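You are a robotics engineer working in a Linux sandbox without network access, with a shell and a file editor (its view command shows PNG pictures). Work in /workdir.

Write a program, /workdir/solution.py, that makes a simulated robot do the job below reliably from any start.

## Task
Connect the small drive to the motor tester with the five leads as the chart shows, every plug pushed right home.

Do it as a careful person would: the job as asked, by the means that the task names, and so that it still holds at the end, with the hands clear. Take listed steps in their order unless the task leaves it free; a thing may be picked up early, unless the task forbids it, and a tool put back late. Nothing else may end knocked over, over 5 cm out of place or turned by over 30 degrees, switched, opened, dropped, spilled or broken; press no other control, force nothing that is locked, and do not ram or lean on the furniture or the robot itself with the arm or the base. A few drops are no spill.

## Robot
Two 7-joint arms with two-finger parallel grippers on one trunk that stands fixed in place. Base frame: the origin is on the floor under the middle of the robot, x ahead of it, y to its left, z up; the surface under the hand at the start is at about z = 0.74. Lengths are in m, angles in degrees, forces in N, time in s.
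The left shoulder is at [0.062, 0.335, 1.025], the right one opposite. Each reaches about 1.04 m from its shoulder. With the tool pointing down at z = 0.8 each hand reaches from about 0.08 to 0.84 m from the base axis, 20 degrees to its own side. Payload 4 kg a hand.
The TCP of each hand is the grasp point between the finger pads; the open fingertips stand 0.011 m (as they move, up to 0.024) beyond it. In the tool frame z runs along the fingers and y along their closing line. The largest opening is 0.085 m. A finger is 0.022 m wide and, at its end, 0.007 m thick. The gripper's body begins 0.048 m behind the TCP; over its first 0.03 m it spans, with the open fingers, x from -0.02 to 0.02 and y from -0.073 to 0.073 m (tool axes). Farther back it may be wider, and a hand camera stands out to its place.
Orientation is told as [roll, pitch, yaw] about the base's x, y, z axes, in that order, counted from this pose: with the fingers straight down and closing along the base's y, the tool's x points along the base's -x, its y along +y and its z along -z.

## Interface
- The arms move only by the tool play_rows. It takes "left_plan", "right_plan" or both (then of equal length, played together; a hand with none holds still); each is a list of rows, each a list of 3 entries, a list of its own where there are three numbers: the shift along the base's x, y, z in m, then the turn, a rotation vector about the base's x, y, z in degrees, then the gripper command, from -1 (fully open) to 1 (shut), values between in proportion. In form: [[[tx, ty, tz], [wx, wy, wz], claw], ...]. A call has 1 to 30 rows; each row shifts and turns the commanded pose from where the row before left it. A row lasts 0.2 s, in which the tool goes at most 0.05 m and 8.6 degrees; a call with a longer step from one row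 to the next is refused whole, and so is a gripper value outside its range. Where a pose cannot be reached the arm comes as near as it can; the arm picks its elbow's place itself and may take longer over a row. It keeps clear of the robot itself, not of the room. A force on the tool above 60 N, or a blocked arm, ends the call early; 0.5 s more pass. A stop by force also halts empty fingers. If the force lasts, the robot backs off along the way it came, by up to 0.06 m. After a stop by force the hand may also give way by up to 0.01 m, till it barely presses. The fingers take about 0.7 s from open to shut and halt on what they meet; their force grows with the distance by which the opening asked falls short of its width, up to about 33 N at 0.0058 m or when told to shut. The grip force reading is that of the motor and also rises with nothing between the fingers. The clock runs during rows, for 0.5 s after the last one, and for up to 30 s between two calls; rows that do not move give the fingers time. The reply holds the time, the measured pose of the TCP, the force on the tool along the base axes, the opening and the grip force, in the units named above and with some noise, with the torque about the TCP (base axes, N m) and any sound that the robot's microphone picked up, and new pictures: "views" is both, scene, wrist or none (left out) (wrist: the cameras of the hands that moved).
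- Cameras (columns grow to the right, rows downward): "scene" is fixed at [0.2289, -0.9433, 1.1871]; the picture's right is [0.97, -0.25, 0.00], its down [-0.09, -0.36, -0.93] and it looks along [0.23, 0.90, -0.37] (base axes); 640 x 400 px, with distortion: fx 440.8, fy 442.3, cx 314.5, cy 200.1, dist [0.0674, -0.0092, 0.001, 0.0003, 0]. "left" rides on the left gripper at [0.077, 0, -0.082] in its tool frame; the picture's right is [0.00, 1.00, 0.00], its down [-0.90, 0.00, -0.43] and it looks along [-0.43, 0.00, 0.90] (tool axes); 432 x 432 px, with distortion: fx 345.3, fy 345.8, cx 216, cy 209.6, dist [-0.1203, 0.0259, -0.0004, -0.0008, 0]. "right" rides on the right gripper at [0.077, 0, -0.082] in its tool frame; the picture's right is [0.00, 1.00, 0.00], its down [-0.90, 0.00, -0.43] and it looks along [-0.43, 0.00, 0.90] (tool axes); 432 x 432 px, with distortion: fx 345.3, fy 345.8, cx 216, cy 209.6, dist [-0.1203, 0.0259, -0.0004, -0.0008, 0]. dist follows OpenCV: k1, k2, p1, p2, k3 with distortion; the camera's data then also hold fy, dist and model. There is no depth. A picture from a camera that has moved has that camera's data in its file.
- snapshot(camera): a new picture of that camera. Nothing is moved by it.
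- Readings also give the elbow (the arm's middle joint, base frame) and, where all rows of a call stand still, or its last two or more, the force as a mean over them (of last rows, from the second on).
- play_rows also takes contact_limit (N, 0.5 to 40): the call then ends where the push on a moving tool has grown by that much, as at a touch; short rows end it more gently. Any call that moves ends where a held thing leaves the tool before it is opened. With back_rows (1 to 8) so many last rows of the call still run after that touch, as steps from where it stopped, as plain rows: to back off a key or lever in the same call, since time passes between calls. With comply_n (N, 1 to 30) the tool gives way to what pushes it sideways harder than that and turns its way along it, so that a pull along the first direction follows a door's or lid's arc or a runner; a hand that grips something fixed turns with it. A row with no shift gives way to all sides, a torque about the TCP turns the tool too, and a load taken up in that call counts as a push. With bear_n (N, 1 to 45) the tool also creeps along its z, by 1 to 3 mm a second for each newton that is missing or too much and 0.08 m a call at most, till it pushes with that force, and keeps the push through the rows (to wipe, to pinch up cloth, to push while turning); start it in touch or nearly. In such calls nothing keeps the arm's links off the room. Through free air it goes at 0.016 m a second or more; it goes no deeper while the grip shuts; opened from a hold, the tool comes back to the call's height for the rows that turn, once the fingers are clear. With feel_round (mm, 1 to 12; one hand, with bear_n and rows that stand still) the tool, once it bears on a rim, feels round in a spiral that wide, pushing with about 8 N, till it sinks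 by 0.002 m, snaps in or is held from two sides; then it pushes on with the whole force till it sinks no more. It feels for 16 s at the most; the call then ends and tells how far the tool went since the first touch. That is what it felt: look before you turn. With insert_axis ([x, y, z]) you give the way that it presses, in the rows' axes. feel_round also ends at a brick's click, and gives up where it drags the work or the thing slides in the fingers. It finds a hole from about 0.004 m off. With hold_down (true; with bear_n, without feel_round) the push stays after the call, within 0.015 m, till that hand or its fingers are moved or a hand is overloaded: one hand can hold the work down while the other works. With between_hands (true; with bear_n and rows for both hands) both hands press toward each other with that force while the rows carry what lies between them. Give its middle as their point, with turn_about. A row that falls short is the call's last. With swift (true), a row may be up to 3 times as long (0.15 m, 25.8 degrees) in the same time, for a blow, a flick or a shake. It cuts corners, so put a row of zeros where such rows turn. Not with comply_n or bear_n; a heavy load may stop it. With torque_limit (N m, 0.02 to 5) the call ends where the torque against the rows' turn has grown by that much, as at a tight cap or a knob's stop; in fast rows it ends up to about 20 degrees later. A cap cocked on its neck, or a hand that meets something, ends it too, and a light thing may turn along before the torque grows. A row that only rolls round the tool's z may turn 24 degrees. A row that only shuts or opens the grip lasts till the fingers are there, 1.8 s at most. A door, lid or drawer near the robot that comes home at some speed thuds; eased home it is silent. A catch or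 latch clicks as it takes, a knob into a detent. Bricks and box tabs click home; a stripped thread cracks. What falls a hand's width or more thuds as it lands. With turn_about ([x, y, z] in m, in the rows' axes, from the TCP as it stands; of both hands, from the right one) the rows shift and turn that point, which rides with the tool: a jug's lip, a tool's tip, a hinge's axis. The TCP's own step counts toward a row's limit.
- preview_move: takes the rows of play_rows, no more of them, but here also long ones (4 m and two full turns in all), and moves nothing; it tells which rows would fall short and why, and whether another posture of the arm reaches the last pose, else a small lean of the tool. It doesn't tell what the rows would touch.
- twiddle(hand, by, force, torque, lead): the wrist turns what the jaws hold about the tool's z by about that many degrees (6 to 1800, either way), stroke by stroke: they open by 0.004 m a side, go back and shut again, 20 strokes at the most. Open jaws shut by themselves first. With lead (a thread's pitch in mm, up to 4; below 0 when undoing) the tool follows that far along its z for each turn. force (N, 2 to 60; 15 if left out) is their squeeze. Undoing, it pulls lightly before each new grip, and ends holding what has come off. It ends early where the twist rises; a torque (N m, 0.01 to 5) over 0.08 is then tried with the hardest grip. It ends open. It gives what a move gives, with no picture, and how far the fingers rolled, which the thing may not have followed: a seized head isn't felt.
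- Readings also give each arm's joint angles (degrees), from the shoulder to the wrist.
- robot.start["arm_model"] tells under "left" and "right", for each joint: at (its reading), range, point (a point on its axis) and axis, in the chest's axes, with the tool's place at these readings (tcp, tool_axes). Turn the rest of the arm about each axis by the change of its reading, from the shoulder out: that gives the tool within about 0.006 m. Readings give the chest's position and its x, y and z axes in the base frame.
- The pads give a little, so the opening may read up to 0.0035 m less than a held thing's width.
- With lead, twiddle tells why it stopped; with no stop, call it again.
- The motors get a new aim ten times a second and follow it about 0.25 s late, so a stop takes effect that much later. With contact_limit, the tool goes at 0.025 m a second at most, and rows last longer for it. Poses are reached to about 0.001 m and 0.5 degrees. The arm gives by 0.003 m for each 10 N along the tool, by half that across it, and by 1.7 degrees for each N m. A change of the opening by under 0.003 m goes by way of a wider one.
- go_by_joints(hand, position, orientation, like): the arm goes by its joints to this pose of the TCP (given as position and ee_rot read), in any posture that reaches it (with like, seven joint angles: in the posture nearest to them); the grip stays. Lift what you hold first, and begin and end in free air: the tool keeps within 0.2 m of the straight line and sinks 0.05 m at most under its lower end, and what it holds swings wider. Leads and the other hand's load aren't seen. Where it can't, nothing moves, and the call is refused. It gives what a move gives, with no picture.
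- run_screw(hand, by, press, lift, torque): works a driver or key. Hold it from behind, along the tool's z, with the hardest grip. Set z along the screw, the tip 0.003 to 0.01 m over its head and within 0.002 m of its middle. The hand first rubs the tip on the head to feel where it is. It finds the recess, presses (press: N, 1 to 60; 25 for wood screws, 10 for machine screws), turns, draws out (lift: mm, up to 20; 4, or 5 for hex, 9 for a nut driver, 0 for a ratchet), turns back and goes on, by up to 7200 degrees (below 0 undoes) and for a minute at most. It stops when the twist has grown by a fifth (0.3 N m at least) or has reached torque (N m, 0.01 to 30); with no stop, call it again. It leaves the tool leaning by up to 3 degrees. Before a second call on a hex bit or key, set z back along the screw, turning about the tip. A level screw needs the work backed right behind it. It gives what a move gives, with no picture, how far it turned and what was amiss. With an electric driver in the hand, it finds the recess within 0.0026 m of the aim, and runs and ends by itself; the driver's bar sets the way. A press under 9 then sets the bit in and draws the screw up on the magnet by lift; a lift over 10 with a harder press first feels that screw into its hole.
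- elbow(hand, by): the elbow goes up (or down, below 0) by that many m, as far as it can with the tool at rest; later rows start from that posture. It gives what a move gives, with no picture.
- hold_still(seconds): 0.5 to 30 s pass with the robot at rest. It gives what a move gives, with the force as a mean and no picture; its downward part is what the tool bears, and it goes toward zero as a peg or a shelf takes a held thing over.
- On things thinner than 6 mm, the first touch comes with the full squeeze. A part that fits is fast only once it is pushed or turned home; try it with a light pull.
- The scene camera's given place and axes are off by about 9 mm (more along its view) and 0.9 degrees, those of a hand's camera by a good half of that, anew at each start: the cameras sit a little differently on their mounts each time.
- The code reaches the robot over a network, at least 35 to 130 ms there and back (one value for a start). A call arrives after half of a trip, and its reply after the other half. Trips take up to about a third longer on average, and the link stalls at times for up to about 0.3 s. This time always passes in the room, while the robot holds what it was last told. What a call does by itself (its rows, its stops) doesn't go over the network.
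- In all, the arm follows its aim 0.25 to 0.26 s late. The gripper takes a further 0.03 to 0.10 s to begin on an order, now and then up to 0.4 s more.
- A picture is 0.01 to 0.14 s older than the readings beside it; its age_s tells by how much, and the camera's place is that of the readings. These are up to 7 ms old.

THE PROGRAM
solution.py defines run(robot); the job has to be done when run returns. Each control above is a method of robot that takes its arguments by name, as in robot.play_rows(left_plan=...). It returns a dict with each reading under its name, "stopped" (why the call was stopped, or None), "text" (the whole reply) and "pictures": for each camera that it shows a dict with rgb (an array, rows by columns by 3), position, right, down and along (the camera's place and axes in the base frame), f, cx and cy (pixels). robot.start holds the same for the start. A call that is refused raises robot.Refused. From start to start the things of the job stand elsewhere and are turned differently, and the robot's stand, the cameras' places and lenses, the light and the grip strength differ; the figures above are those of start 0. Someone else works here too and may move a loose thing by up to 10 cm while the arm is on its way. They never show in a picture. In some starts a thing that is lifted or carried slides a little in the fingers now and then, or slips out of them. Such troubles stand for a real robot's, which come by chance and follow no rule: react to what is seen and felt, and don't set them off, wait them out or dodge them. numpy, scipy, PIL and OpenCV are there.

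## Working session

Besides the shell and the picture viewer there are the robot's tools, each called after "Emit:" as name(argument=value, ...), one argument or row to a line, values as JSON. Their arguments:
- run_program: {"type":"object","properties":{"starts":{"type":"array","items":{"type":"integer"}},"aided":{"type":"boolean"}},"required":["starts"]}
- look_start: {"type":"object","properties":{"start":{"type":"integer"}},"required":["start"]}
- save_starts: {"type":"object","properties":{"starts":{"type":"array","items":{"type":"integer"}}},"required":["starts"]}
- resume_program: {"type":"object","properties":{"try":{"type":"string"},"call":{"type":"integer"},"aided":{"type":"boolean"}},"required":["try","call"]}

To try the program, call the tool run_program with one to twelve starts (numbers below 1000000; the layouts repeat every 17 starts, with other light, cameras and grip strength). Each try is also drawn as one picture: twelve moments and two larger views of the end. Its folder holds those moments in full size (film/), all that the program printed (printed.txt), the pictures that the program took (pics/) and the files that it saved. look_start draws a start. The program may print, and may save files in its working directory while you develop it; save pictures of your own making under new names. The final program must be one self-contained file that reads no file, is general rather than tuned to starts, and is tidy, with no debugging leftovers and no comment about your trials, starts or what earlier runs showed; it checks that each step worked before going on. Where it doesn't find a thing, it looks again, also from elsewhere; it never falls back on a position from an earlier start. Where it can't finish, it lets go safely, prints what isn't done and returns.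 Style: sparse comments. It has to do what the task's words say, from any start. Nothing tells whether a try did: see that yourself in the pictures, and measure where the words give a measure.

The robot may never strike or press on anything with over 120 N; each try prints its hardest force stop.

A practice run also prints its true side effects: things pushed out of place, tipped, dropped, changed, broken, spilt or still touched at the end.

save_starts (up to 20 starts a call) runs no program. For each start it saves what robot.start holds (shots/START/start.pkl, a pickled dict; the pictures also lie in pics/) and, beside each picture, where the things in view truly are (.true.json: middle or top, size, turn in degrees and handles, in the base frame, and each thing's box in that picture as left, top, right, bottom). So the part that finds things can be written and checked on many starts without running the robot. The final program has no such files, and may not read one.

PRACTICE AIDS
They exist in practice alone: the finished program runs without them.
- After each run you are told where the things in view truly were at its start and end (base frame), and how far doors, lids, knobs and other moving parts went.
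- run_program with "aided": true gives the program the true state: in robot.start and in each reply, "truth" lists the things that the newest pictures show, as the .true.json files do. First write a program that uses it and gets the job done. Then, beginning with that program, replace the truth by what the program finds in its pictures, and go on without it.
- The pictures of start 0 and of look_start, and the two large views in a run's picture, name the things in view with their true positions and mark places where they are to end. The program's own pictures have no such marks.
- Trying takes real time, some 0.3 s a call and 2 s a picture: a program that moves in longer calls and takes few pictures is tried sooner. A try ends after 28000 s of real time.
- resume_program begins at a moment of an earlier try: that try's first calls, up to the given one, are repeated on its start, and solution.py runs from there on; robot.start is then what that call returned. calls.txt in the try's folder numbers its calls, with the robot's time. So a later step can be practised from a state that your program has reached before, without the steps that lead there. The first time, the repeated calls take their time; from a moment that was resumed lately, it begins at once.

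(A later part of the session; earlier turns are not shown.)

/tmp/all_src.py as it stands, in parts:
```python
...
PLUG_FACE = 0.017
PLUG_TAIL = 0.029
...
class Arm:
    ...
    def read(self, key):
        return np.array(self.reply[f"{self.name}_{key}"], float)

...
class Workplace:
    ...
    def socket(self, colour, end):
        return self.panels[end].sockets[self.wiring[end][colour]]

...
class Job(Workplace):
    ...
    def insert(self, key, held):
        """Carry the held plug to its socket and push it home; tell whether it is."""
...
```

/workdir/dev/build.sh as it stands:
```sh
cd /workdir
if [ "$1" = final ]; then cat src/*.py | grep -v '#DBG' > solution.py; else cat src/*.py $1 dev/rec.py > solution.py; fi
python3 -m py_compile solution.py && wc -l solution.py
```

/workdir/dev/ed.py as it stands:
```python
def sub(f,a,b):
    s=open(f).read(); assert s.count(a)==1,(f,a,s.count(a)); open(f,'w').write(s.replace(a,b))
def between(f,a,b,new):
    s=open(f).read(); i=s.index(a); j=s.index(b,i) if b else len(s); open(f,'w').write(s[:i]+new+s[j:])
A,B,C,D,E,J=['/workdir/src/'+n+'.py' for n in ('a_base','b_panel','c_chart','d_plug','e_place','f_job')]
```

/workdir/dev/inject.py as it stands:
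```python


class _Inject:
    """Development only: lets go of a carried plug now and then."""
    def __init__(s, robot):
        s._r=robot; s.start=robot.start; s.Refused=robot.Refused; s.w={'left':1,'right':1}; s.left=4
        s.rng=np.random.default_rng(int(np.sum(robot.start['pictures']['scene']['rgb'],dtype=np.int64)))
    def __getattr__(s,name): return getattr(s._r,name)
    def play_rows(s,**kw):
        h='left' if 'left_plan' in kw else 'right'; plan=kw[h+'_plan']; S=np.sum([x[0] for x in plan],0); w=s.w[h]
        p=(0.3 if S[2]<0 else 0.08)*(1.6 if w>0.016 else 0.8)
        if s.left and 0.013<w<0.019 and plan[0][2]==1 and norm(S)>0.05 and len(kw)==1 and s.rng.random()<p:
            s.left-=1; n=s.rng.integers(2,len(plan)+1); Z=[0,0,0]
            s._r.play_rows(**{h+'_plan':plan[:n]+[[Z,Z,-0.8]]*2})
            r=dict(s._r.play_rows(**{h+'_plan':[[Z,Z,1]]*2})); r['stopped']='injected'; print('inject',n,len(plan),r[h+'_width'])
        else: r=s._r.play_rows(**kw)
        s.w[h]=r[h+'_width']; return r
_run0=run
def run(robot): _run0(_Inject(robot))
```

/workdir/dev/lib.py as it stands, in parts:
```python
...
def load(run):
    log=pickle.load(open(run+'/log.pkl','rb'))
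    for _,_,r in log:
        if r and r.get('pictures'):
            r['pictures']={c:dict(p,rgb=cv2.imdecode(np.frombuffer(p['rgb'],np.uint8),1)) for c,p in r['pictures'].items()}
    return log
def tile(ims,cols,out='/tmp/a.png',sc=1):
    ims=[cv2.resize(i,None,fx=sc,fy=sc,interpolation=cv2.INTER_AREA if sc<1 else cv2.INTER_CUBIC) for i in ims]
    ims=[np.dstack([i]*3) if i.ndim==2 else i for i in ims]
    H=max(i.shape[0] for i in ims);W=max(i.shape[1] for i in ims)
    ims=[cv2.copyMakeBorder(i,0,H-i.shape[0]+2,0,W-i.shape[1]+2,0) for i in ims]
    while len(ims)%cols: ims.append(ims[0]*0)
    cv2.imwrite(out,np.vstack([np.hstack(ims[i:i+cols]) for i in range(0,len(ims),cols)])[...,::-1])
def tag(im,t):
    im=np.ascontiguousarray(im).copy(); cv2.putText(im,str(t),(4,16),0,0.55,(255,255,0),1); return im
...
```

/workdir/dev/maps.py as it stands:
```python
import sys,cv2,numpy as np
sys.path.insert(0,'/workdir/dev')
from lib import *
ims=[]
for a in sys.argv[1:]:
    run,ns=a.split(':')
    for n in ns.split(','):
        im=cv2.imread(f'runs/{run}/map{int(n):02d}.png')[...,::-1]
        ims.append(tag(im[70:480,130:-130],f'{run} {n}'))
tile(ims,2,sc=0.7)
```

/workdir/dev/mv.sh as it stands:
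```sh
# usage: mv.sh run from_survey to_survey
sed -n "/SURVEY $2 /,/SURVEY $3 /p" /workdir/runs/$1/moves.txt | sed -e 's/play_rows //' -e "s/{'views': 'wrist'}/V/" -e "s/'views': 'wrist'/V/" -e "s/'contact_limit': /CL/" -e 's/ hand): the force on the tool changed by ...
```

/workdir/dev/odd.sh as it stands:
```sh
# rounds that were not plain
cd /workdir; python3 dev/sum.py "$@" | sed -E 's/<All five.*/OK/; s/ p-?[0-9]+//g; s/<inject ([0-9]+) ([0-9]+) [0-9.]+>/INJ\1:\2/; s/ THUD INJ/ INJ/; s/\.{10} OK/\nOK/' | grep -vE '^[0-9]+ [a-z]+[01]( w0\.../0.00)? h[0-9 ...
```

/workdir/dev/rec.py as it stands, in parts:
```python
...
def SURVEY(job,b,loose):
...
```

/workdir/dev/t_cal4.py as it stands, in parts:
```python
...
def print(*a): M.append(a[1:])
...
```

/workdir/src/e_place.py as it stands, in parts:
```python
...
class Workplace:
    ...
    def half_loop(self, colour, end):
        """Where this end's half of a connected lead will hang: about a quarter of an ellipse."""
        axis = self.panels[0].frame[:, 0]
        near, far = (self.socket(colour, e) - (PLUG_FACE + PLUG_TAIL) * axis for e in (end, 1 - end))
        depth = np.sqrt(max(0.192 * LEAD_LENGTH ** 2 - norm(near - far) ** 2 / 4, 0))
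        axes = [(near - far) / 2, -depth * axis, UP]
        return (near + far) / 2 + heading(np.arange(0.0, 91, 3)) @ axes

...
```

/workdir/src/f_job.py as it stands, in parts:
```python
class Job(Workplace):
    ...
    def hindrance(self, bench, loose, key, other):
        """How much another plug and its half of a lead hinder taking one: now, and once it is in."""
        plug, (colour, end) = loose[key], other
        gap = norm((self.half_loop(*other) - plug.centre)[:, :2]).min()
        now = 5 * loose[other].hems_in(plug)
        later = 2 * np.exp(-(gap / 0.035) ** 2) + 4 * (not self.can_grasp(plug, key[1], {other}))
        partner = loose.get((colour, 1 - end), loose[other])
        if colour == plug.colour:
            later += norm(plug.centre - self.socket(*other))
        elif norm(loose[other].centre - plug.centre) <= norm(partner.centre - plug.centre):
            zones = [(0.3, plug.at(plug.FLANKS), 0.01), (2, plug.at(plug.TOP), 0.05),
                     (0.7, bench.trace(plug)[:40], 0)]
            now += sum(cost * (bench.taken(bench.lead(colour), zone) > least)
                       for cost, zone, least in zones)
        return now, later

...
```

View /tmp/a.png

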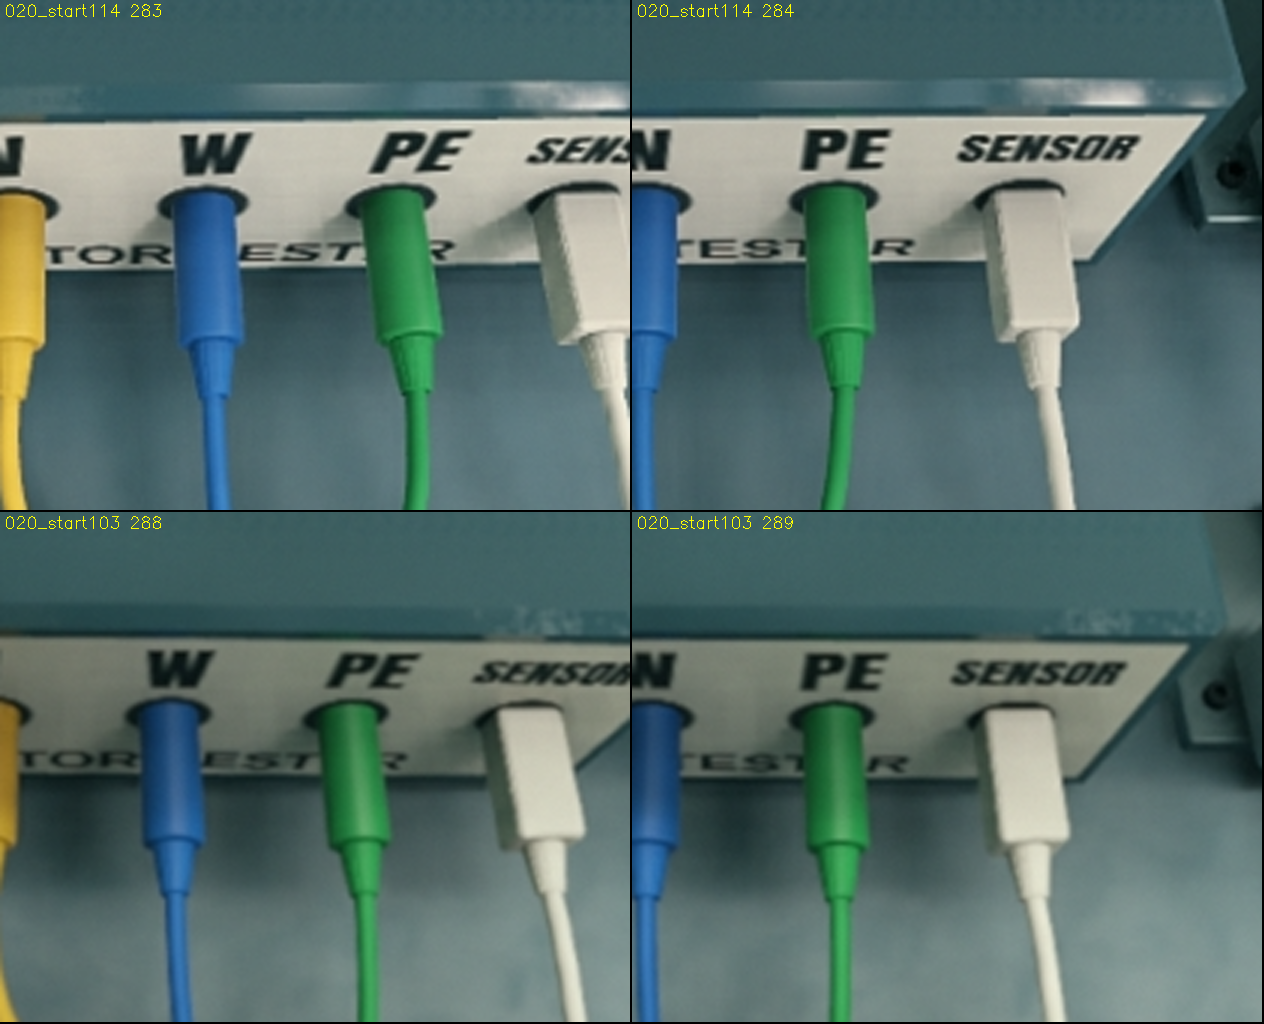

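```bash
cd /workdir && cat > /tmp/e4.py <<'EOF'
exec(open('/workdir/dev/ed.py').read())
sub(E,'''        near, far = (self.socket(colour, e) - (PLUG_FACE + PLUG_TAIL) * axis for e in (end, 1 - end))
''','''        sockets = np.array([self.socket(colour, end), self.socket(colour, 1 - end)])
        near, far = sockets - (PLUG_FACE + PLUG_TAIL) * axis
''')
sub(J,'How much another plug and its half of a lead hinder taking one: now, and once it is in.','How much another plug and its cable hinder taking this one: now, and once it is in.')
EOF
python3 /tmp/e4.py; awk 'length>100 && !/#DBG/ {print FILENAME": "FNR}' src/*.py; sh dev/build.sh dev/inject.py
```

```text
1359 solution.py
```

Emit:
run_program(
  starts=[91,79,134,123,131,133,135,132,122,120],
  aided=true,
)

```text
start 91: the program ran to its end; ended at 720 s after 329 calls; force stops 0; side effects: none; picture: runs/021_start91/film.png
truly, at the start (base frame, m): blue lead middle [0.334, 0.004, 0.743]; blue plug middle [0.322, 0.286, 0.747], turned 2.0 degrees; blue plug middle [0.346, -0.278, 0.747], turned -178.0 degrees; white lead middle [0.542, -0.092, 0.744]; white plug middle [0.585, 0.181, 0.747], turned 3.0 degrees; white plug middle [0.469, -0.36, 0.747], turned 169.0 degrees; red lead middle [0.514, 0.132, 0.746]; red plug middle [0.508, 0.412, 0.747], turned -5.0 degrees; red plug middle [0.574, -0.142, 0.748], turned -170.0 degrees; green lead middle [0.517, 0.08, 0.743]; green plug middle [0.584, 0.352, 0.747], turned -8.0 degrees; green plug middle [0.483, -0.191, 0.747], turned -170.0 degrees; yellow lead middle [0.52, 0.071, 0.747]; yellow plug middle [0.484, 0.35, 0.747], turned 5.0 degrees; yellow plug middle [0.554, -0.205, 0.748], turned 176.0 degrees
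truly, at the end (base frame, m): blue lead middle [0.459, 0.074, 0.766]; blue plug middle [0.596, 0.2, 0.796], turned -90.0 degrees; blue plug middle [0.596, -0.055, 0.796], turned -90.0 degrees; white lead middle [0.48, -0.052, 0.77]; white plug middle [0.593, 0.11, 0.796], turned -90.0 degrees; white plug middle [0.593, -0.19, 0.797], turned -90.0 degrees; red lead middle [0.492, 0.095, 0.767]; red plug middle [0.596, 0.29, 0.796], turned -89.0 degrees; red plug middle [0.596, -0.1, 0.796], turned -90.0 degrees; green lead middle [0.488, 0.087, 0.779]; green plug middle [0.596, 0.155, 0.796], turned -89.0 degrees; green plug middle [0.596, -0.01, 0.796], turned 90.0 degrees; yellow lead middle [0.491, 0.058, 0.772]; yellow plug middle [0.596, 0.245, 0.796], turned -90.0 degrees; yellow plug middle [0.596, -0.145, 0.796], turned -90.0 degrees
All five leads are connected as the chart shows, and every plug is home.

start 79: the program ran to its end; ended at 813 s after 368 calls; force stops 0; side effects: none; picture: runs/021_start79/film.png
truly, at the start (base frame, m): blue lead middle [0.328, -0.027, 0.743]; blue plug middle [0.326, 0.255, 0.747], turned 0.0 degrees; blue plug middle [0.33, -0.309, 0.747], turned -180.0 degrees; white lead middle [0.421, 0.0, 0.743]; white plug middle [0.431, 0.279, 0.747], turned -2.0 degrees; white plug middle [0.411, -0.28, 0.747], turned 178.0 degrees; red lead middle [0.402, 0.087, 0.743]; red plug middle [0.427, 0.368, 0.747], turned -6.0 degrees; red plug middle [0.38, -0.195, 0.747], turned 175.0 degrees; green lead middle [0.537, -0.131, 0.743]; green plug middle [0.496, 0.148, 0.747], turned 8.0 degrees; green plug middle [0.578, -0.409, 0.747], turned -174.0 degrees; yellow lead middle [0.547, 0.015, 0.744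]; yellow plug middle [0.559, 0.297, 0.747], turned -3.0 degrees; yellow plug middle [0.509, -0.263, 0.748], turned 163.0 degrees
truly, at the end (base frame, m): blue lead middle [0.458, -0.028, 0.77]; blue plug middle [0.596, 0.1, 0.796], turned -90.0 degrees; blue plug middle [0.596, -0.155, 0.796], turned -90.0 degrees; white lead middle [0.464, -0.14, 0.774]; white plug middle [0.593, 0.01, 0.796], turned -90.0 degrees; white plug middle [0.593, -0.289, 0.796], turned -92.0 degrees; red lead middle [0.49, -0.001, 0.769]; red plug middle [0.596, 0.19, 0.796], turned -89.0 degrees; red plug middle [0.596, -0.199, 0.796], turned -91.0 degrees; green lead middle [0.452, -0.028, 0.767]; green plug middle [0.596, 0.055, 0.796], turned 92.0 degrees; green plug middle [0.596, -0.11, 0.796], turned 75.0 degrees; yellow lead middle [0.491, -0.051, 0.764]; yellow plug middle [0.596, 0.145, 0.796], turned -90.0 degrees; yellow plug middle [0.596, -0.245, 0.796], turned -90.0 degrees
All five leads are connected as the chart shows, and every plug is home.

start 134: the program ran to its end; ended at 759 s after 366 calls; force stops 0; side effects: none; picture: runs/021_start134/film.png
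truly, at the start (base frame, m): blue lead middle [0.474, -0.011, 0.744]; blue plug middle [0.426, 0.266, 0.747], turned 10.0 degrees; blue plug middle [0.519, -0.289, 0.748], turned -175.0 degrees; white lead middle [0.54, -0.066, 0.743]; white plug middle [0.596, 0.206, 0.747], turned -10.0 degrees; white plug middle [0.47, -0.335, 0.747], turned 168.0 degrees; red lead middle [0.505, -0.009, 0.745]; red plug middle [0.487, 0.271, 0.747], turned 4.0 degrees; red plug middle [0.562, -0.283, 0.747], turned -159.0 degrees; green lead middle [0.556, -0.112, 0.75]; green plug middle [0.566, 0.158, 0.748], turned 14.0 degrees; green plug middle [0.551, -0.377, 0.749], turned -151.0 degrees; yellow lead middle [0.637, -0.063, 0.743]; yellow plug middle [0.64, 0.219, 0.747], turned -1.0 degrees; yellow plug middle [0.633, -0.345, 0.747], turned 179.0 degrees
truly, at the end (base frame, m): blue lead middle [0.513, -0.099, 0.765]; blue plug middle [0.646, 0.05, 0.796], turned -90.0 degrees; blue plug middle [0.646, -0.205, 0.796], turned -90.0 degrees; white lead middle [0.537, -0.151, 0.768]; white plug middle [0.643, -0.04, 0.797], turned -91.0 degrees; white plug middle [0.644, -0.34, 0.796], turned -90.0 degrees; red lead middle [0.539, -0.054, 0.767]; red plug middle [0.646, 0.14, 0.796], turned -16.0 degrees; red plug middle [0.646, -0.25, 0.796], turned -90.0 degrees; green lead middle [0.503, -0.099, 0.766]; green plug middle [0.646, 0.005, 0.796], turned -90.0 degrees; green plug middle [0.646, -0.16, 0.796], turned -90.0 degrees; yellow lead middle [0.541, -0.101, 0.764]; yellow plug middle [0.646, 0.095, 0.796], turned -90.0 degrees; yellow plug middle [0.646, -0.295, 0.796], turned -90.0 degrees
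All five leads are connected as the chart shows, and every plug is home.

start 123: the program ran to its end; ended at 1372 s after 586 calls; force stops 0; side effects: none; picture: runs/021_start123/film.png
truly, at the start (base frame, m): blue lead middle [0.24, 0.005, 0.743]; blue plug middle [0.234, 0.287, 0.747], turned 1.0 degrees; blue plug middle [0.245, -0.277, 0.747], turned -179.0 degrees; white lead middle [0.31, 0.163, 0.743]; white plug middle [0.3, 0.442, 0.747], turned 2.0 degrees; white plug middle [0.32, -0.117, 0.747], turned -178.0 degrees; red lead middle [0.44, -0.051, 0.743]; red plug middle [0.465, 0.229, 0.747], turned -5.0 degrees; red plug middle [0.419, -0.331, 0.747], turned 176.0 degrees; green lead middle [0.449, -0.043, 0.744]; green plug middle [0.403, 0.235, 0.747], turned 7.0 degrees; green plug middle [0.49, -0.321, 0.747], turned -175.0 degrees; yellow lead middle [0.38, 0.09, 0.743]; yellow plug middle [0.389, 0.371, 0.747], turned -2.0 degrees; yellow plug middle [0.371, -0.192, 0.747], turned 178.0 degrees; ear defenders middle [0.765, 0.54, 0.781], turned -78.0 degrees
truly, at the end (base frame, m): blue lead middle [0.361, 0.082, 0.769]; blue plug middle [0.496, 0.2, 0.796], turned 13.0 degrees; blue plug middle [0.496, -0.055, 0.796], turned -150.0 degrees; white lead middle [0.438, 0.207, 0.789]; white plug middle [0.493, 0.111, 0.796], turned -93.0 degrees; white plug middle [0.315, 0.098, 0.749], turned -132.0 degrees; red lead middle [0.392, 0.097, 0.763]; red plug middle [0.496, 0.29, 0.796], turned -90.0 degrees; red plug middle [0.496, -0.1, 0.796], turned -90.0 degrees; green lead middle [0.353, 0.061, 0.771]; green plug middle [0.496, 0.155, 0.796], turned 91.0 degrees; green plug middle [0.496, -0.01,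 0.796], turned -90.0 degrees; yellow lead middle [0.391, 0.05, 0.765]; yellow plug middle [0.496, 0.245, 0.796], turned -90.0 degrees; yellow plug middle [0.496, -0.145, 0.796], turned -90.0 degrees
Not finished: too many attempts failed. Not plugged in: white at the drive.

start 131: the program ran to its end; ended at 787 s after 377 calls; force stops 0; side effects: none; picture: runs/021_start131/film.png
truly, at the start (base frame, m): blue lead middle [0.321, -0.05, 0.743]; blue plug middle [0.324, 0.232, 0.747], turned -1.0 degrees; blue plug middle [0.318, -0.332, 0.747], turned 179.0 degrees; white lead middle [0.344, -0.131, 0.743]; white plug middle [0.352, 0.148, 0.747], turned -2.0 degrees; white plug middle [0.336, -0.41, 0.747], turned 178.0 degrees; red lead middle [0.392, 0.051, 0.743]; red plug middle [0.392, 0.333, 0.747], turned 0.0 degrees; red plug middle [0.393, -0.231, 0.747], turned -180.0 degrees; green lead middle [0.487, -0.063, 0.743]; green plug middle [0.443, 0.214, 0.747], turned 10.0 degrees; green plug middle [0.546, -0.337, 0.747], turned -173.0 degrees; yellow lead middle [0.536, 0.054, 0.744]; yellow plug middle [0.59, 0.331, 0.747], turned -12.0 degrees; yellow plug middle [0.462, -0.217, 0.748], turned 160.0 degrees; wiring chart middle [0.843, -0.05, 0.963], turned -90.0 degrees
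truly, at the end (base frame, m): blue lead middle [0.408, -0.031, 0.768]; blue plug middle [0.546, 0.1, 0.796], turned -90.0 degrees; blue plug middle [0.546, -0.155, 0.796], turned -90.0 degrees; white lead middle [0.416, -0.138, 0.768]; white plug middle [0.543, 0.01, 0.796], turned -90.0 degrees; white plug middle [0.544, -0.289, 0.796], turned -90.0 degrees; red lead middle [0.469, -0.014, 0.78]; red plug middle [0.546, 0.19, 0.796], turned -89.0 degrees; red plug middle [0.546, -0.2, 0.796], turned -89.0 degrees; green lead middle [0.41, -0.04, 0.773]; green plug middle [0.546, 0.055, 0.796], turned 123.0 degrees; green plug middle [0.546, -0.11, 0.796], turned -91.0 degrees; yellow lead middle [0.452, -0.046, 0.768]; yellow plug middle [0.546, 0.145, 0.796], turned -90.0 degrees; yellow plug middle [0.546, -0.245, 0.796], turned 90.0 degrees
All five leads are connected as the chart shows, and every plug is home.

start 133: the program ran to its end; ended at 876 s after 402 calls; force stops 0; side effects: none; picture: runs/021_start133/film.png
truly, at the start (base frame, m): blue lead middle [0.284, 0.023, 0.743]; blue plug middle [0.27, 0.304, 0.747], turned 3.0 degrees; blue plug middle [0.298, -0.259, 0.747], turned -177.0 degrees; white lead middle [0.424, -0.055, 0.744]; white plug middle [0.469, 0.22, 0.748], turned -15.0 degrees; white plug middle [0.387, -0.332, 0.747], turned 172.0 degrees; red lead middle [0.39, 0.107, 0.743]; red plug middle [0.392, 0.389, 0.747], turned 0.0 degrees; red plug middle [0.388, -0.175, 0.747], turned 180.0 degrees; green lead middle [0.545, -0.118, 0.743]; green plug middle [0.548, 0.164, 0.747], turned -1.0 degrees; green plug middle [0.542, -0.4, 0.747], turned 179.0 degrees; yellow lead middle [0.458, 0.02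, 0.743]; yellow plug middle [0.451, 0.301, 0.747], turned -6.0 degrees; yellow plug middle [0.466, -0.262, 0.747], turned -179.0 degrees
truly, at the end (base frame, m): blue lead middle [0.409, 0.023, 0.767]; blue plug middle [0.546, 0.15, 0.796], turned -90.0 degrees; blue plug middle [0.546, -0.105, 0.796], turned -90.0 degrees; white lead middle [0.417, -0.088, 0.764]; white plug middle [0.543, 0.06, 0.796], turned -90.0 degrees; white plug middle [0.543, -0.24, 0.795], turned -90.0 degrees; red lead middle [0.439, 0.043, 0.774]; red plug middle [0.546, 0.24, 0.796], turned -90.0 degrees; red plug middle [0.546, -0.15, 0.796], turned -91.0 degrees; green lead middle [0.455, 0.063, 0.766]; green plug middle [0.546, 0.105, 0.796], turned 90.0 degrees; green plug middle [0.546, -0.06, 0.796], turned -90.0 degrees; yellow lead middle [0.439, 0.003, 0.77]; yellow plug middle [0.546, 0.195, 0.796], turned -90.0 degrees; yellow plug middle [0.546, -0.195, 0.796], turned -90.0 degrees
All five leads are connected as the chart shows, and every plug is home.

start 135: the program ran to its end; ended at 1300 s after 568 calls; force stops 0; side effects: none; picture: runs/021_start135/film.png
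truly, at the start (base frame, m): blue lead middle [0.391, 0.088, 0.743]; blue plug middle [0.439, 0.366, 0.747], turned -10.0 degrees; blue plug middle [0.343, -0.19, 0.747], turned 170.0 degrees; white lead middle [0.484, 0.1, 0.743]; white plug middle [0.492, 0.372, 0.747], turned 15.0 degrees; white plug middle [0.468, -0.17, 0.747], turned -165.0 degrees; red lead middle [0.511, -0.105, 0.743]; red plug middle [0.592, 0.165, 0.747], turned -16.0 degrees; red plug middle [0.448, -0.379, 0.747], turned 173.0 degrees; green lead middle [0.472, -0.049, 0.746]; green plug middle [0.465, 0.232, 0.747], turned -7.0 degrees; green plug middle [0.501, -0.329, 0.747], turned -178.0 degrees; yellow lead middle [0.556, 0.079, 0.745]; yellow plug middle [0.593, 0.359, 0.747], turned -7.0 degrees; yellow plug middle [0.516, -0.2, 0.747], turned 172.0 degrees
truly, at the end (base frame, m): blue lead middle [0.457, 0.03, 0.773]; blue plug middle [0.596, 0.15, 0.796], turned -90.0 degrees; blue plug middle [0.596, -0.105, 0.796], turned -89.0 degrees; white lead middle [0.43, 0.095, 0.764]; white plug middle [0.593, 0.06, 0.796], turned -90.0 degrees; white plug middle [0.352, -0.094, 0.748], turned -163.0 degrees; red lead middle [0.497, 0.037, 0.765]; red plug middle [0.596, 0.24, 0.796], turned -90.0 degrees; red plug middle [0.596, -0.15, 0.796], turned -90.0 degrees; green lead middle [0.45, 0.018, 0.769]; green plug middle [0.596, 0.105, 0.796], turned -90.0 degrees; green plug middle [0.596, -0.06, 0.796], turned -90.0 degrees; yellow lead middle [0.489, 0.007, 0.767]; yellow plug middle [0.596, 0.195, 0.796], turned -91.0 degrees; yellow plug middle [0.596, -0.195, 0.796], turned -90.0 degrees
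Not finished: too many attempts failed. Not plugged in: white at the drive.

start 132: the program ran to its end; ended at 773 s after 373 calls; force stops 0; side effects: none; picture: runs/021_start132/film.png
truly, at the start (base frame, m): blue lead middle [0.375, 0.107, 0.743]; blue plug middle [0.383, 0.389, 0.747], turned -2.0 degrees; blue plug middle [0.368, -0.175, 0.747], turned 178.0 degrees; white lead middle [0.433, -0.098, 0.743]; white plug middle [0.454, 0.18, 0.747], turned -5.0 degrees; white plug middle [0.413, -0.376, 0.747], turned 175.0 degrees; red lead middle [0.487, 0.086, 0.744]; red plug middle [0.508, 0.367, 0.747], turned -7.0 degrees; red plug middle [0.46, -0.194, 0.747], turned 165.0 degrees; green lead middle [0.554, -0.083, 0.743]; green plug middle [0.594, 0.195, 0.747], turned -9.0 degrees; green plug middle [0.504, -0.36, 0.747], turned 172.0 degrees; yellow lead middle [0.504, 0.082, 0.745]; yellow plug middle [0.455, 0.36, 0.747], turned 9.0 degrees; yellow plug middle [0.56, -0.193, 0.748], turned -161.0 degrees
truly, at the end (base frame, m): blue lead middle [0.458, 0.03, 0.77]; blue plug middle [0.596, 0.15, 0.796], turned -90.0 degrees; blue plug middle [0.596, -0.105, 0.796], turned -90.0 degrees; white lead middle [0.464, -0.087, 0.77]; white plug middle [0.593, 0.06, 0.796], turned -90.0 degrees; white plug middle [0.593, -0.24, 0.796], turned -90.0 degrees; red lead middle [0.492, 0.047, 0.768]; red plug middle [0.596, 0.24, 0.796], turned -89.0 degrees; red plug middle [0.596, -0.15, 0.796], turned -90.0 degrees; green lead middle [0.457, -0.001, 0.767]; green plug middle [0.596, 0.105, 0.796], turned -142.0 degrees; green plug middle [0.596, -0.06, 0.796], turned -90.0 degrees; yellow lead middle [0.494, -0.004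, 0.764]; yellow plug middle [0.596, 0.195, 0.796], turned -89.0 degrees; yellow plug middle [0.596, -0.194, 0.796], turned -91.0 degrees
All five leads are connected as the chart shows, and every plug is home.

start 122: the program ran to its end; ended at 1408 s after 600 calls; force stops 1, the hardest at 64 N; side effects: none; picture: runs/021_start122/film.png
truly, at the start (base frame, m): blue lead middle [0.424, -0.189, 0.743]; blue plug middle [0.387, 0.091, 0.747], turned 8.0 degrees; blue plug middle [0.461, -0.469, 0.747], turned -172.0 degrees; white lead middle [0.434, -0.01, 0.744]; white plug middle [0.433, 0.27, 0.747], turned 1.0 degrees; white plug middle [0.415, -0.288, 0.748], turned 168.0 degrees; red lead middle [0.586, -0.214, 0.743]; red plug middle [0.637, 0.063, 0.747], turned -2.0 degrees; red plug middle [0.529, -0.489, 0.747], turned 170.0 degrees; green lead middle [0.573, 0.006, 0.744]; green plug middle [0.538, 0.284, 0.747], turned 8.0 degrees; green plug middle [0.643, -0.263, 0.747], turned -167.0 degrees; yellow lead middle [0.568, -0.005, 0.744]; yellow plug middle [0.597, 0.274, 0.747], turned -6.0 degrees; yellow plug middle [0.585, -0.283, 0.748], turned -170.0 degrees
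truly, at the end (base frame, m): blue lead middle [0.407, -0.197, 0.711]; blue plug middle [0.31, -0.193, 0.493], turned 71.0 degrees; blue plug middle [0.646, -0.205, 0.796], turned -90.0 degrees; white lead middle [0.513, -0.189, 0.78]; white plug middle [0.643, -0.04, 0.796], turned -90.0 degrees; white plug middle [0.644, -0.34, 0.796], turned -90.0 degrees; red lead middle [0.545, -0.057, 0.761]; red plug middle [0.646, 0.14, 0.796], turned -90.0 degrees; red plug middle [0.646, -0.25, 0.796], turned -90.0 degrees; green lead middle [0.546, -0.145, 0.773]; green plug middle [0.646, 0.005, 0.796], turned -90.0 degrees; green plug middle [0.645, -0.16, 0.795], turned -89.0 degrees; yellow lead middle [0.543, -0.103, 0.77]; yellow plug middle [0.646, 0.095, 0.796], turned 90.0 degrees; yellow plug middle [0.646, -0.294, 0.796], turned 90.0 degrees
Not finished: too many attempts failed. Not plugged in: blue at the tester.

start 120: the program ran to its end; ended at 808 s after 365 calls; force stops 0; side effects: none; picture: runs/021_start120/film.png
truly, at the start (base frame, m): blue lead middle [0.323, -0.088, 0.743]; blue plug middle [0.31, 0.193, 0.747], turned 1.0 degrees; blue plug middle [0.339, -0.37, 0.747], turned -177.0 degrees; white lead middle [0.291, 0.027, 0.743]; white plug middle [0.303, 0.307, 0.747], turned -3.0 degrees; white plug middle [0.279, -0.252, 0.747], turned 178.0 degrees; red lead middle [0.468, 0.104, 0.743]; red plug middle [0.424, 0.382, 0.747], turned 4.0 degrees; red plug middle [0.516, -0.174, 0.747], turned -171.0 degrees; green lead middle [0.444, 0.007, 0.744]; green plug middle [0.505, 0.277, 0.747], turned -28.0 degrees; green plug middle [0.435, -0.274, 0.747], turned 179.0 degrees; yellow lead middle [0.523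, -0.068, 0.743]; yellow plug middle [0.517, 0.214, 0.747], turned 1.0 degrees; yellow plug middle [0.529, -0.35, 0.747], turned -179.0 degrees; wiring chart middle [0.843, 0.0, 0.963], turned -90.0 degrees
truly, at the end (base frame, m): blue lead middle [0.408, 0.022, 0.769]; blue plug middle [0.546, 0.15, 0.796], turned -90.0 degrees; blue plug middle [0.546, -0.105, 0.796], turned -90.0 degrees; white lead middle [0.414, -0.087, 0.773]; white plug middle [0.543, 0.06, 0.796], turned -90.0 degrees; white plug middle [0.544, -0.24, 0.796], turned -90.0 degrees; red lead middle [0.44, 0.045, 0.769]; red plug middle [0.546, 0.24, 0.796], turned -90.0 degrees; red plug middle [0.546, -0.15, 0.796], turned -90.0 degrees; green lead middle [0.402, 0.026, 0.765]; green plug middle [0.546, 0.105, 0.796], turned -90.0 degrees; green plug middle [0.546, -0.06, 0.796], turned -90.0 degrees; yellow lead middle [0.44, -0.001, 0.767]; yellow plug middle [0.546, 0.195, 0.796], turned -90.0 degrees; yellow plug middle [0.546, -0.195, 0.796], turned -90.0 degrees
All five leads are connected as the chart shows, and every plug is home.
```

```bash
cd /workdir && sh dev/odd.sh runs/021* | cut -c1-900; python3 - <<'EOF'
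import sys; sys.path.insert(0,'/workdir/dev')
from lib import *
for run in ('021_start123','021_start135'):
    log=pickle.load(open('runs/'+run+'/log.pkl','rb')); last=None
    for i,(_,_,r) in enumerate(log):
        if r and r.get('truth'):
            T=[(t['centre'],t['yaw'],t.get('tilt'),t.get('foot_top_z')) for t in r['truth'] if t['name']=='white plug' and t['centre'][2]<0.78]
            if len(T)==1 and i>200 and (last is None or np.abs(np.array(T[0][0])-last).max()>0.01): print(run,i,T); last=np.array(T[0][0])
EOF
```

```text
== runs/021_start120 | 3 red1 DRAG 2.6 | 10 yellow0 INJ12:14 | 12 yellow0 INJ7:11 | 14 yellow0 INJ12:13 | 18 white0 INJ4:17 | OK | 
== runs/021_start122 | 2 red0 DRAG 2.1 | 5 green0 INJ3:14 | 8 yellow0 INJ9:12 | 9 yellow0 DRAG 5.0 | 10 yellow1 DRAG 3.0 | 16 miss blue 1 white 1 | 17 miss white 1 | 18 white0 INJ7:17 | 19 blue1 h0.71/10.1 d6.5 * s-0.5 | 20 miss blue 0 | 21 blue0 DRAG 6.7 REACH | 22 miss blue 0 | 23 blue0 DRAG 2.4 | 24 miss blue 0 | 25 blue0 DRAG 6.6 REACH | 26 miss blue 0 | 27 white1 INJ5:13 | 28 miss blue 0 | 30 miss blue 0 | 31 blue0 DRAG 2.1 REACH | 32 miss blue 0 | 33 blue0 DRAG 6.7 REACH | 34 miss blue 0 | 35 blue0 DRAG 6.5 REACH | 36 miss blue 0 | 38 miss blue 0 | 39 blue0 DRAG 4.9 | 40 miss blue 0 | 41 blue0 DRAG 5.3 REACH | 42 miss blue 0 | 43 blue0 DRAG 6.5 REACH | 44 miss blue 0 | 45 blue0 DRAG 5.5 REACH | 46 miss blue 0 | 47 blue0 DRAG 5.5 | 48 miss blue 0 | 49 blue0 DRAG 5.0 REACH | 50 miss blue 0 | 51 blue0 DRAG 5.8 REACH | 52 miss blue 0 | 53 blue0 DRAG 5.6 REACH | 54 miss blue 0 | 55 blue
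== runs/021_start123 | 5 red0 DRAG 2.9 | 8 green0 w0.12/0.00 INJ12:14 | 12 red0 INJ9:14 | 18 white1 <pick failed -0.0001 0.0065 0.0154 0.7656> | 19 white1 <pick failed -0.0002 0.0067 0.0151 0.7645> | 22 white1 w0.03/0.00 <pick failed 0.0010 0.0013 0.0154 0.7697> | 23 white1 DRAG 2.2 | 24 white1 w0.15/0.15 | 25 white1 DRAG 1.2. cy0.8... | 26 white1 w0.02/0.00 <pick failed -0.0006 0.0015 0.0147 0.7693>. cy0.9... | 27 white1 <pick failed 0.0006 0.0058 0.0154 0.7656>. cy0.9... | 28 white1 <pick failed 0.0005 0.0061 0.0153 0.7658>. cy1.1 s0.6... | 29 white1 DRAG 4.9 | 30 white1 <pick failed -0.0003 0.0061 0.0154 0.765> | 31 white1 <pick failed 0.0001 0.0056 0.0153 0.7652> | 32 white1 <pick failed 0.0001 0.0062 0.0151 0.7658> | 33 white1 DRAG 10.0 | 34 white1 w0.29/0.00 <pick failed -0.0014 0.0036 0.0154 0.7725> | 35 white1 w0.25/0.00 <pick failed 0.0004 0.0064 0.0152 0.7694> | 36 white1 w0.09
== runs/021_start131 | 2 yellow0 DRAG 7.4 | 3 yellow0 DRAG 2.0 | 9 red1 INJ12:13 | 10 red1 DRAG 2.9 | 13 white1 INJ2:14 | 14 white1 INJ10:11... cbinf cwinf | 17 blue1 INJ8:13 | 20 blue1 w0.07/0.20 <ahead 0.025> h0.54/6.3 | 21 blue1 w0.16/0.23 <ahead 0.025> h0.57/2.5 d6.9 * s-0.9 | OK | 
== runs/021_start132 | 1 yellow1 DRAG 2.5 | 5 miss white 0 | 6 yellow1 INJ5:5 <pick failed 0.0009 0.0064 0.0001 0.8784> | 13 white1 INJ11:14 | 14 white1 DRAG 2.1 | 16 white1 w0.12/0.00 INJ8:8... cbinf cwinf | 19 blue0 INJ4:5 <pick failed 0.0001 0.0064 0.0 0.8561> | OK | 
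== runs/021_start133 | 3 green0 DRAG 2.2 | 6 white0 w0.19/0.00 INJ9:13 | 9 white0 INJ5:5 <pick failed -0.0008 0.0073 0.0 0.8796> | 10 green0 w0.09/0.00 h0.78/10.6 d2.4 d13.9 * s-0.8 | 11 white0 DRAG 3.1 | 12 white0 <pick failed 0.0004 0.0066 0.0 0.8792> | 14 white0 w0.16/0.00 INJ3:7 | 15 white0 DRAG 5.4 | 16 yellow0 INJ3:13 | 17 miss  BAD white 0 0.5165 0.1106 0.7476 red0 h0.78/5.0 d6.7 * s-1.6 | 18 miss  BAD white 0 0.5165 0.1106 0.7476 white0 DRAG 1.8 | 19 red1 h0.84/23.2 d6.7 * s-1.9 | OK | 
== runs/021_start134 | 1 miss blue 1 | 2 miss blue 1 | 3 miss blue 1 | 4 miss  BAD blue 1  0.5118 -0.1881  0.7473 white0 DRAG 2.9 | 6 yellow0 DRAG 3.4 | 7 green1 INJ9:15 | 8 green1 DRAG 3.5 | 16 red0 INJ3:15 | 17 miss white 0 | 18 miss white 0 | 19 miss  BAD white 0 0.4998 0.1749 0.7473 red0 INJ10:15 | 21 red0 INJ2:5 <pick failed -4.6185e-05 0.0075 0.0001 0.811> | OK | 
== runs/021_start135 | 1 red0 DRAG 2.7 | 4 green0 INJ2:12 | 6 white0 INJ2:5 <pick failed -0.0006 0.0071 0.0 0.8117> | 7 red0 w0.03/0.00 INJ7:13 | 11 yellow1 INJ6:11 | 12 yellow1 DRAG 4.0 | 17 white0 h0.54/4.0 | 19 white1 <pick failed -0.0004 0.0072 0.0148 0.7646> | 20 white1 <pick failed 0.0006 0.0058 0.0148 0.7647> | 21 white1 <pick failed 0.0001 0.0056 0.0152 0.7658> | 23 white1 <pick failed 0.0008 0.0066 0.0151 0.7649> | 24 white1 <pick failed -0.0008 0.0041 0.0151 0.7653> | 25 white1 <pick failed -0.0010 0.0063 0.0153 0.7642> | 27 white1 <pick failed 0.0004 0.0063 0.0155 0.7648> | 28 white1 <pick failed -0.0012 0.0053 0.0151 0.7647> | 29 white1 <pick failed -0.0004 0.0061 0.0153 0.7649> | 31 white1 <pick failed 6.8685e-05 0.0071 0.0151 0.7648> | 32 white1 <pick failed 0.0008 0.0061 0.0146 0.7643> | 33 white1 <pick failed -0.0006 0.0055 0.0147 0.7652> | 35 white1 <pick failed 0.0009 0
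== runs/021_start79 | 2 yellow0 DRAG 2.7 | 4 green1 INJ11:15 | 7 green0 INJ10:11 | 13 white0 INJ7:15 | 15 white0 w0.13/0.12 | 19 blue0 INJ14:14 | 20 blue0 DRAG 2.6 | OK | 
== runs/021_start91 | 1 yellow1 DRAG 3.6 | 9 red1 DRAG 4.5 | 12 red1 w0.18/0.00 INJ5:5 <pick failed -0.0001 0.0025 0.0001 0.8773> | 14 white1 INJ10:14 | OK | 

021_start123 264 [([0.315, -0.082, 0.747], -176.0, 90, [0.74, 0.755])]
021_start123 265 [([0.297, -0.084, 0.748], -165.0, 90, [0.74, 0.757])]
021_start123 338 [([0.309, -0.045, 0.748], -174.0, 90, [0.74, 0.757])]
021_start123 339 [([0.309, -0.021, 0.748], -163.0, 90, [0.74, 0.757])]
021_start123 349 [([0.312, -0.005, 0.748], 156.0, 90, [0.74, 0.757])]
021_start123 373 [([0.322, 0.003, 0.753], -115.0, 106, [0.737, 0.769])]
021_start123 374 [([0.308, 0.034, 0.753], -106.0, 107, [0.737, 0.77])]
021_start123 391 [([0.319, 0.066, 0.754], -111.0, 109, [0.736, 0.771])]
021_start123 467 [([0.333, 0.092, 0.748], -169.0, 90, [0.74, 0.757])]
021_start123 532 [([0.303, 0.112, 0.752], -122.0, 103, [0.737, 0.767])]
021_start123 563 [([0.312, 0.102, 0.751], -117.0, 97, [0.738, 0.763])]
021_start135 296 [([0.431, -0.152, 0.747], 171.0, 90, [0.74, 0.755])]
021_start135 297 [([0.414, -0.203, 0.748], -148.0, 90, [0.74, 0.757])]
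021_start135 301 [([0.438, -0.148, 0.747], 173.0, 90, [0.74, 0.755])]
021_start135 318 [([0.427, -0.139, 0.748], -62.0, 90, [0.74, 0.757])]
021_start135 378 [([0.36, -0.138, 0.753], -106.0, 107, [0.737, 0.77])]
021_start135 431 [([0.321, -0.105, 0.753], -120.0, 108, [0.736, 0.771])]
021_start135 484 [([0.367, -0.121, 0.753], -106.0, 107, [0.736, 0.77])]
021_start135 536 [([0.35, -0.09, 0.753], -98.0, 107, [0.736, 0.77])]
```

```bash
cd /workdir && python3 dev/maps.py 021_start123:17,18 021_start135:17,18,19,23 021_start122:15,18,19,20,21,23; python3 dev/sum.py runs/021_start122 | sed -n '12,26p'; grep -n "passed its limit" runs/021_start122/moves.txt | cut -c1-250
```

```text
10 yellow1 DRAG 3.0
11 yellow1 DRAG 1.2
12 yellow0 h0.83/3.4 d6.5 * p4 p11 s-0.9
13 green0 h0.71/2.5 d6.6 * p5 p8 s-0.6
14 yellow1 DRAG 1.6
15 yellow1 w0.04/0.00 h0.62/2.8 d6.0 * p5 p8 s-0.8
16 miss blue 1 white 1
17 miss white 1
18 white0 THUD <inject 7 17 0.0>
19 blue1 h0.71/10.1 d6.5 * p6 p9 s-0.5
20 miss blue 0
21 blue0 DRAG 6.7 REACH
22 miss blue 0
23 blue0 DRAG 2.4
24 miss blue 0
342:241 play_rows 579.7 (5)  r [0.5706, -0.3016, 0.9708] [1.9, 3.1, -2.5] [-0.1, -2.6, 4.8] 0.0847 [-24, 42, -51, 74, 29, 80, 152] ['stops so far: 1, the hardest at 64 N', 'stopped in row 6 (right hand): the force on the tool passed its limit at 64 N
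```

View /tmp/a.png

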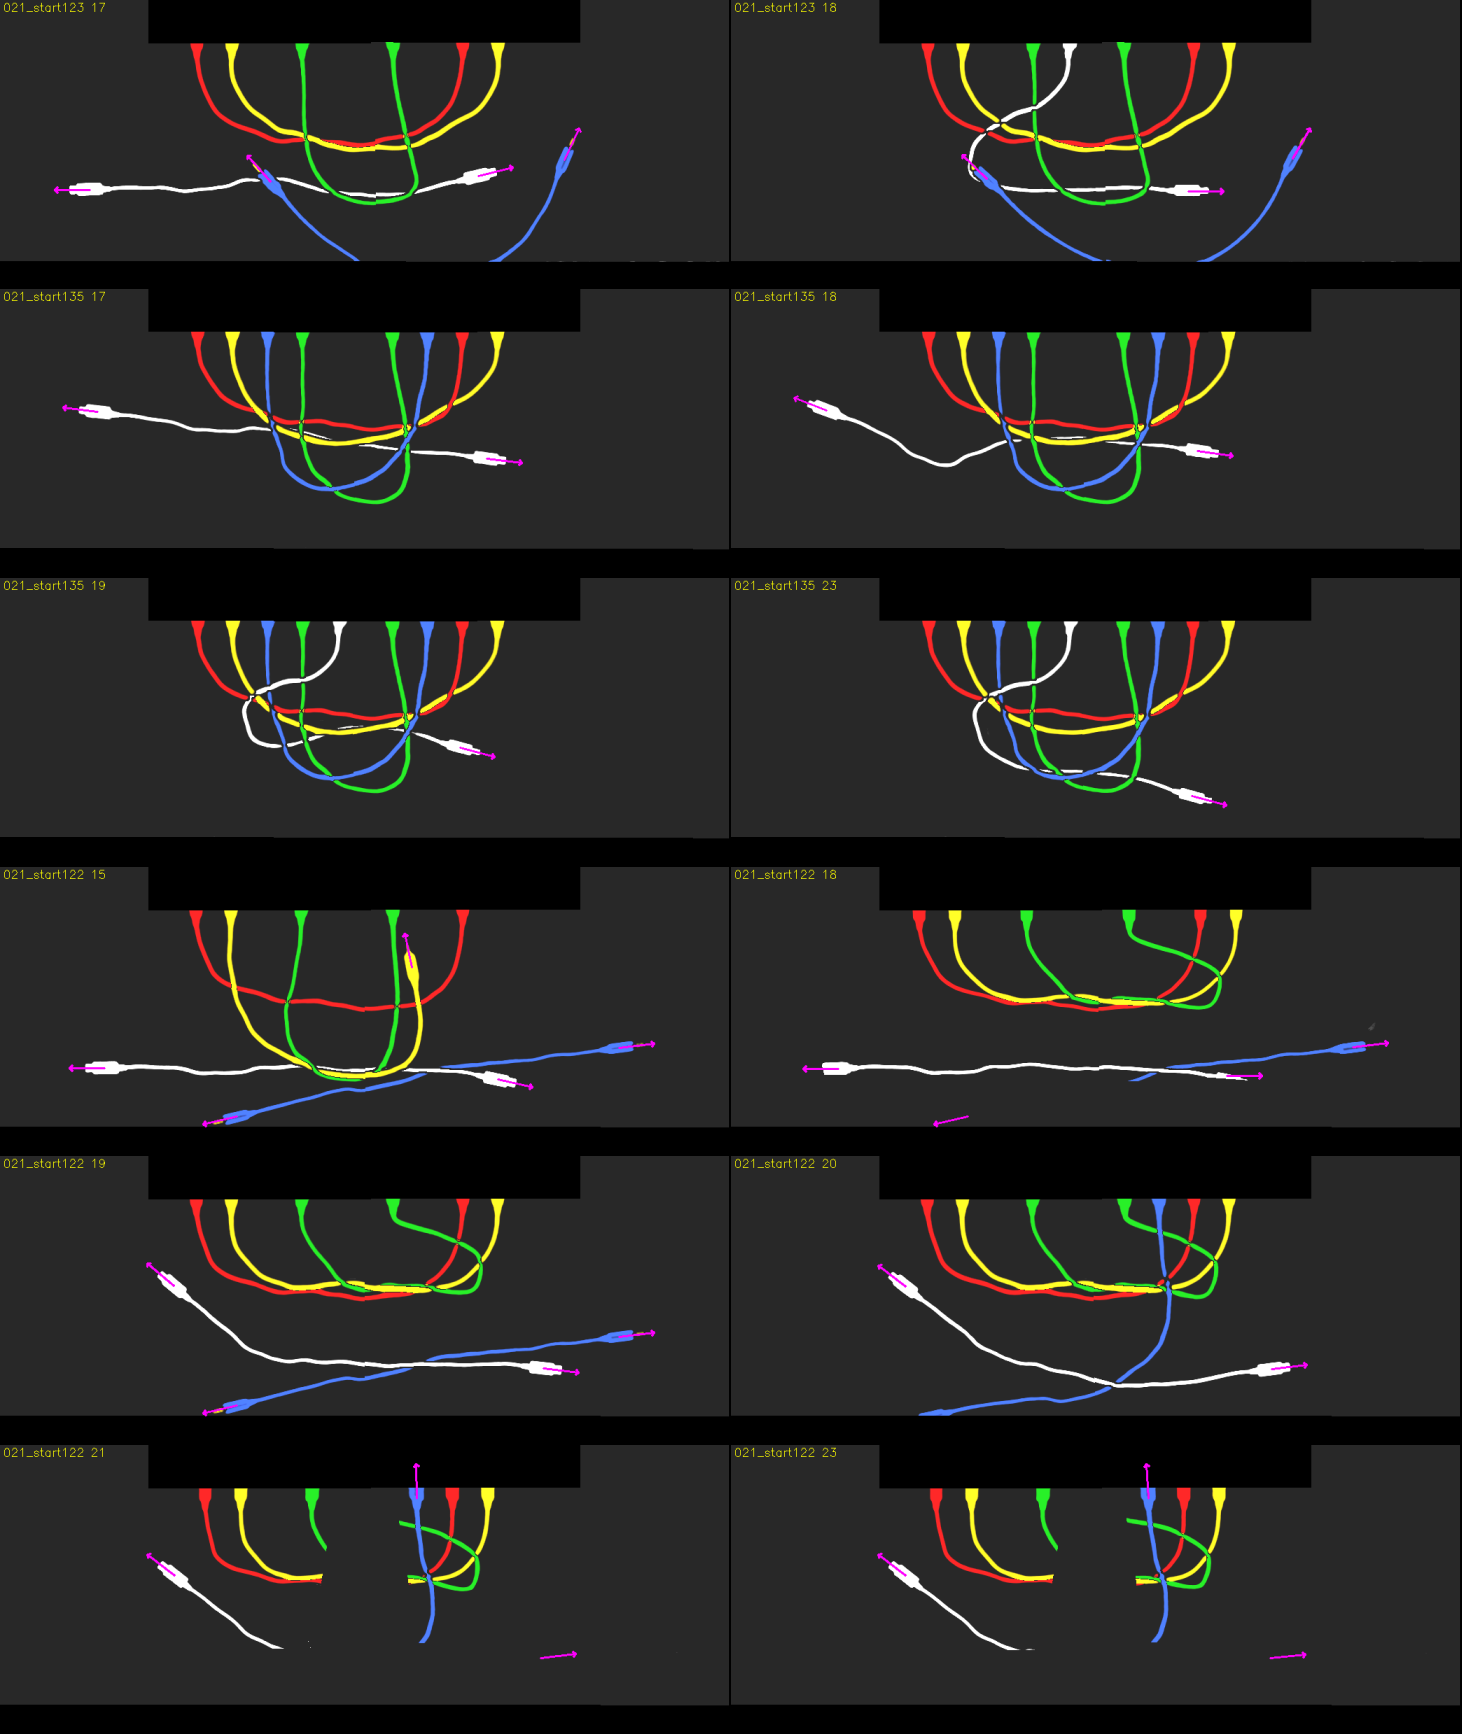

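```bash
cd /workdir && sh dev/mv.sh 021_start122 15 16 190 | tail -12; sh dev/mv.sh 021_start122 19 21 150 | tail -9; python3 - <<'EOF'
import sys; sys.path.insert(0,'/workdir/dev')
from lib import *
import re
log=load('runs/021_start122')
L=open('runs/021_start122/moves.txt').read().split('\n')
def before(n):
    i=[k for k,l in enumerate(L) if l.startswith(f'>>> SURVEY {n} ')][0]
    return [int(l.split()[0]) for l in L[i-2:i]]
ims=[]
for n in (16,19,20):
    for i in before(n):
        r=log[i][2]
        for c,p in r['pictures'].items():
            ims.append(tag(p['rgb'][::-1,::-1],f'{n} {i} {c}'))
        print(n,i,[(t['centre'],t['yaw']) for t in r['truth'] if t['name']=='blue plug'])
tile(ims,3)
EOF
```

```text
>>> press -5.300038982740156
236 573.7 (4)  r [0.6401, -0.2943, 0.8185] [-0.5, 3.0, -0.1] [-7.7, 0.2, 0.0] 0.0151 
>>> press -7.699960769032248
>>> short -0.0008430652071111412
237 574.5 (3)  r [0.64, -0.2943, 0.8183] [-0.4, 2.7, -0.2] [0.7, 1.0, -4.1] 0.0151 
238 575.8 (4)  r [0.6402, -0.2936, 0.8182] [-0.3, 2.7, -0.1] [-1.4, 2.4, -0.3] 0.0242 
239 577.0 (3)  r [0.6406, -0.2921, 0.8379] [-0.2, 2.8, 0.1] [-2.0, 3.6, -0.7] 0.0242 
240 578.0 (3)  r [0.6377, -0.2873, 0.876] [0.1, 3.3, 0.7] [-5.0, 10.8, -6.2] 0.0253 
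241 579.7 (5)  r [0.5706, -0.3016, 0.9708] [1.9, 3.1, -2.5] [-0.1, -2.6, 4.8] 0.0847 ['stops so far: 1, the hardest at 64 N', 'row 6 (right hand): the force on the tool passed its limit at 6
242 snapshot None (2)  ['taken']
243 snapshot None (2)  ['taken']
>>> SURVEY 16 edge 0.314 missing [('blue', 1), ('white', 1)]  
286 657.3 (2)  r [0.4725, -0.3367, 1.149] [0.0, 2.7, -2.8] [0.4, 0.7, -0.4] 0.0851 ['stops so far: 1, the hardest at 64 N']
287 snapshot None (2)  ['taken']
288 snapshot None (1)  ['taken']
>>> SURVEY 20 edge 0.314 missing [('blue', 0)]  
289 661.9 (4)  l [0.5696, 0.2407, 1.0903] [-0.1, 2.8, 3.0] [0.3, -0.1, 0.0] 0.085 ['stops so far: 1, the hardest at 64 N']
290 664.1 (2)  r [0.5705, -0.4419, 1.0898] [0.0, 3.2, -2.9] [0.8, -0.5, -0.5] 0.0851 ['stops so far: 1, the hardest at 64 N']
291 snapshot None (2)  ['taken']
292 snapshot None (1)  ['taken']
>>> SURVEY 21 edge 0.314 missing []  
16 242 [([0.362, 0.087, 0.747], 14.0), ([0.461, -0.469, 0.747], -172.0)]
16 243 [([0.362, 0.087, 0.747], 14.0), ([0.461, -0.469, 0.747], -172.0)]
19 264 [([0.362, 0.087, 0.747], 14.0), ([0.461, -0.469, 0.747], -172.0)]
19 265 [([0.362, 0.087, 0.747], 14.0), ([0.461, -0.469, 0.747], -172.0)]
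20 287 [([0.348, 0.137, 0.747], 13.0), ([0.646, -0.205, 0.796], -90.0)]
20 288 [([0.348, 0.137, 0.747], 13.0), ([0.646, -0.205, 0.796], -90.0)]
```

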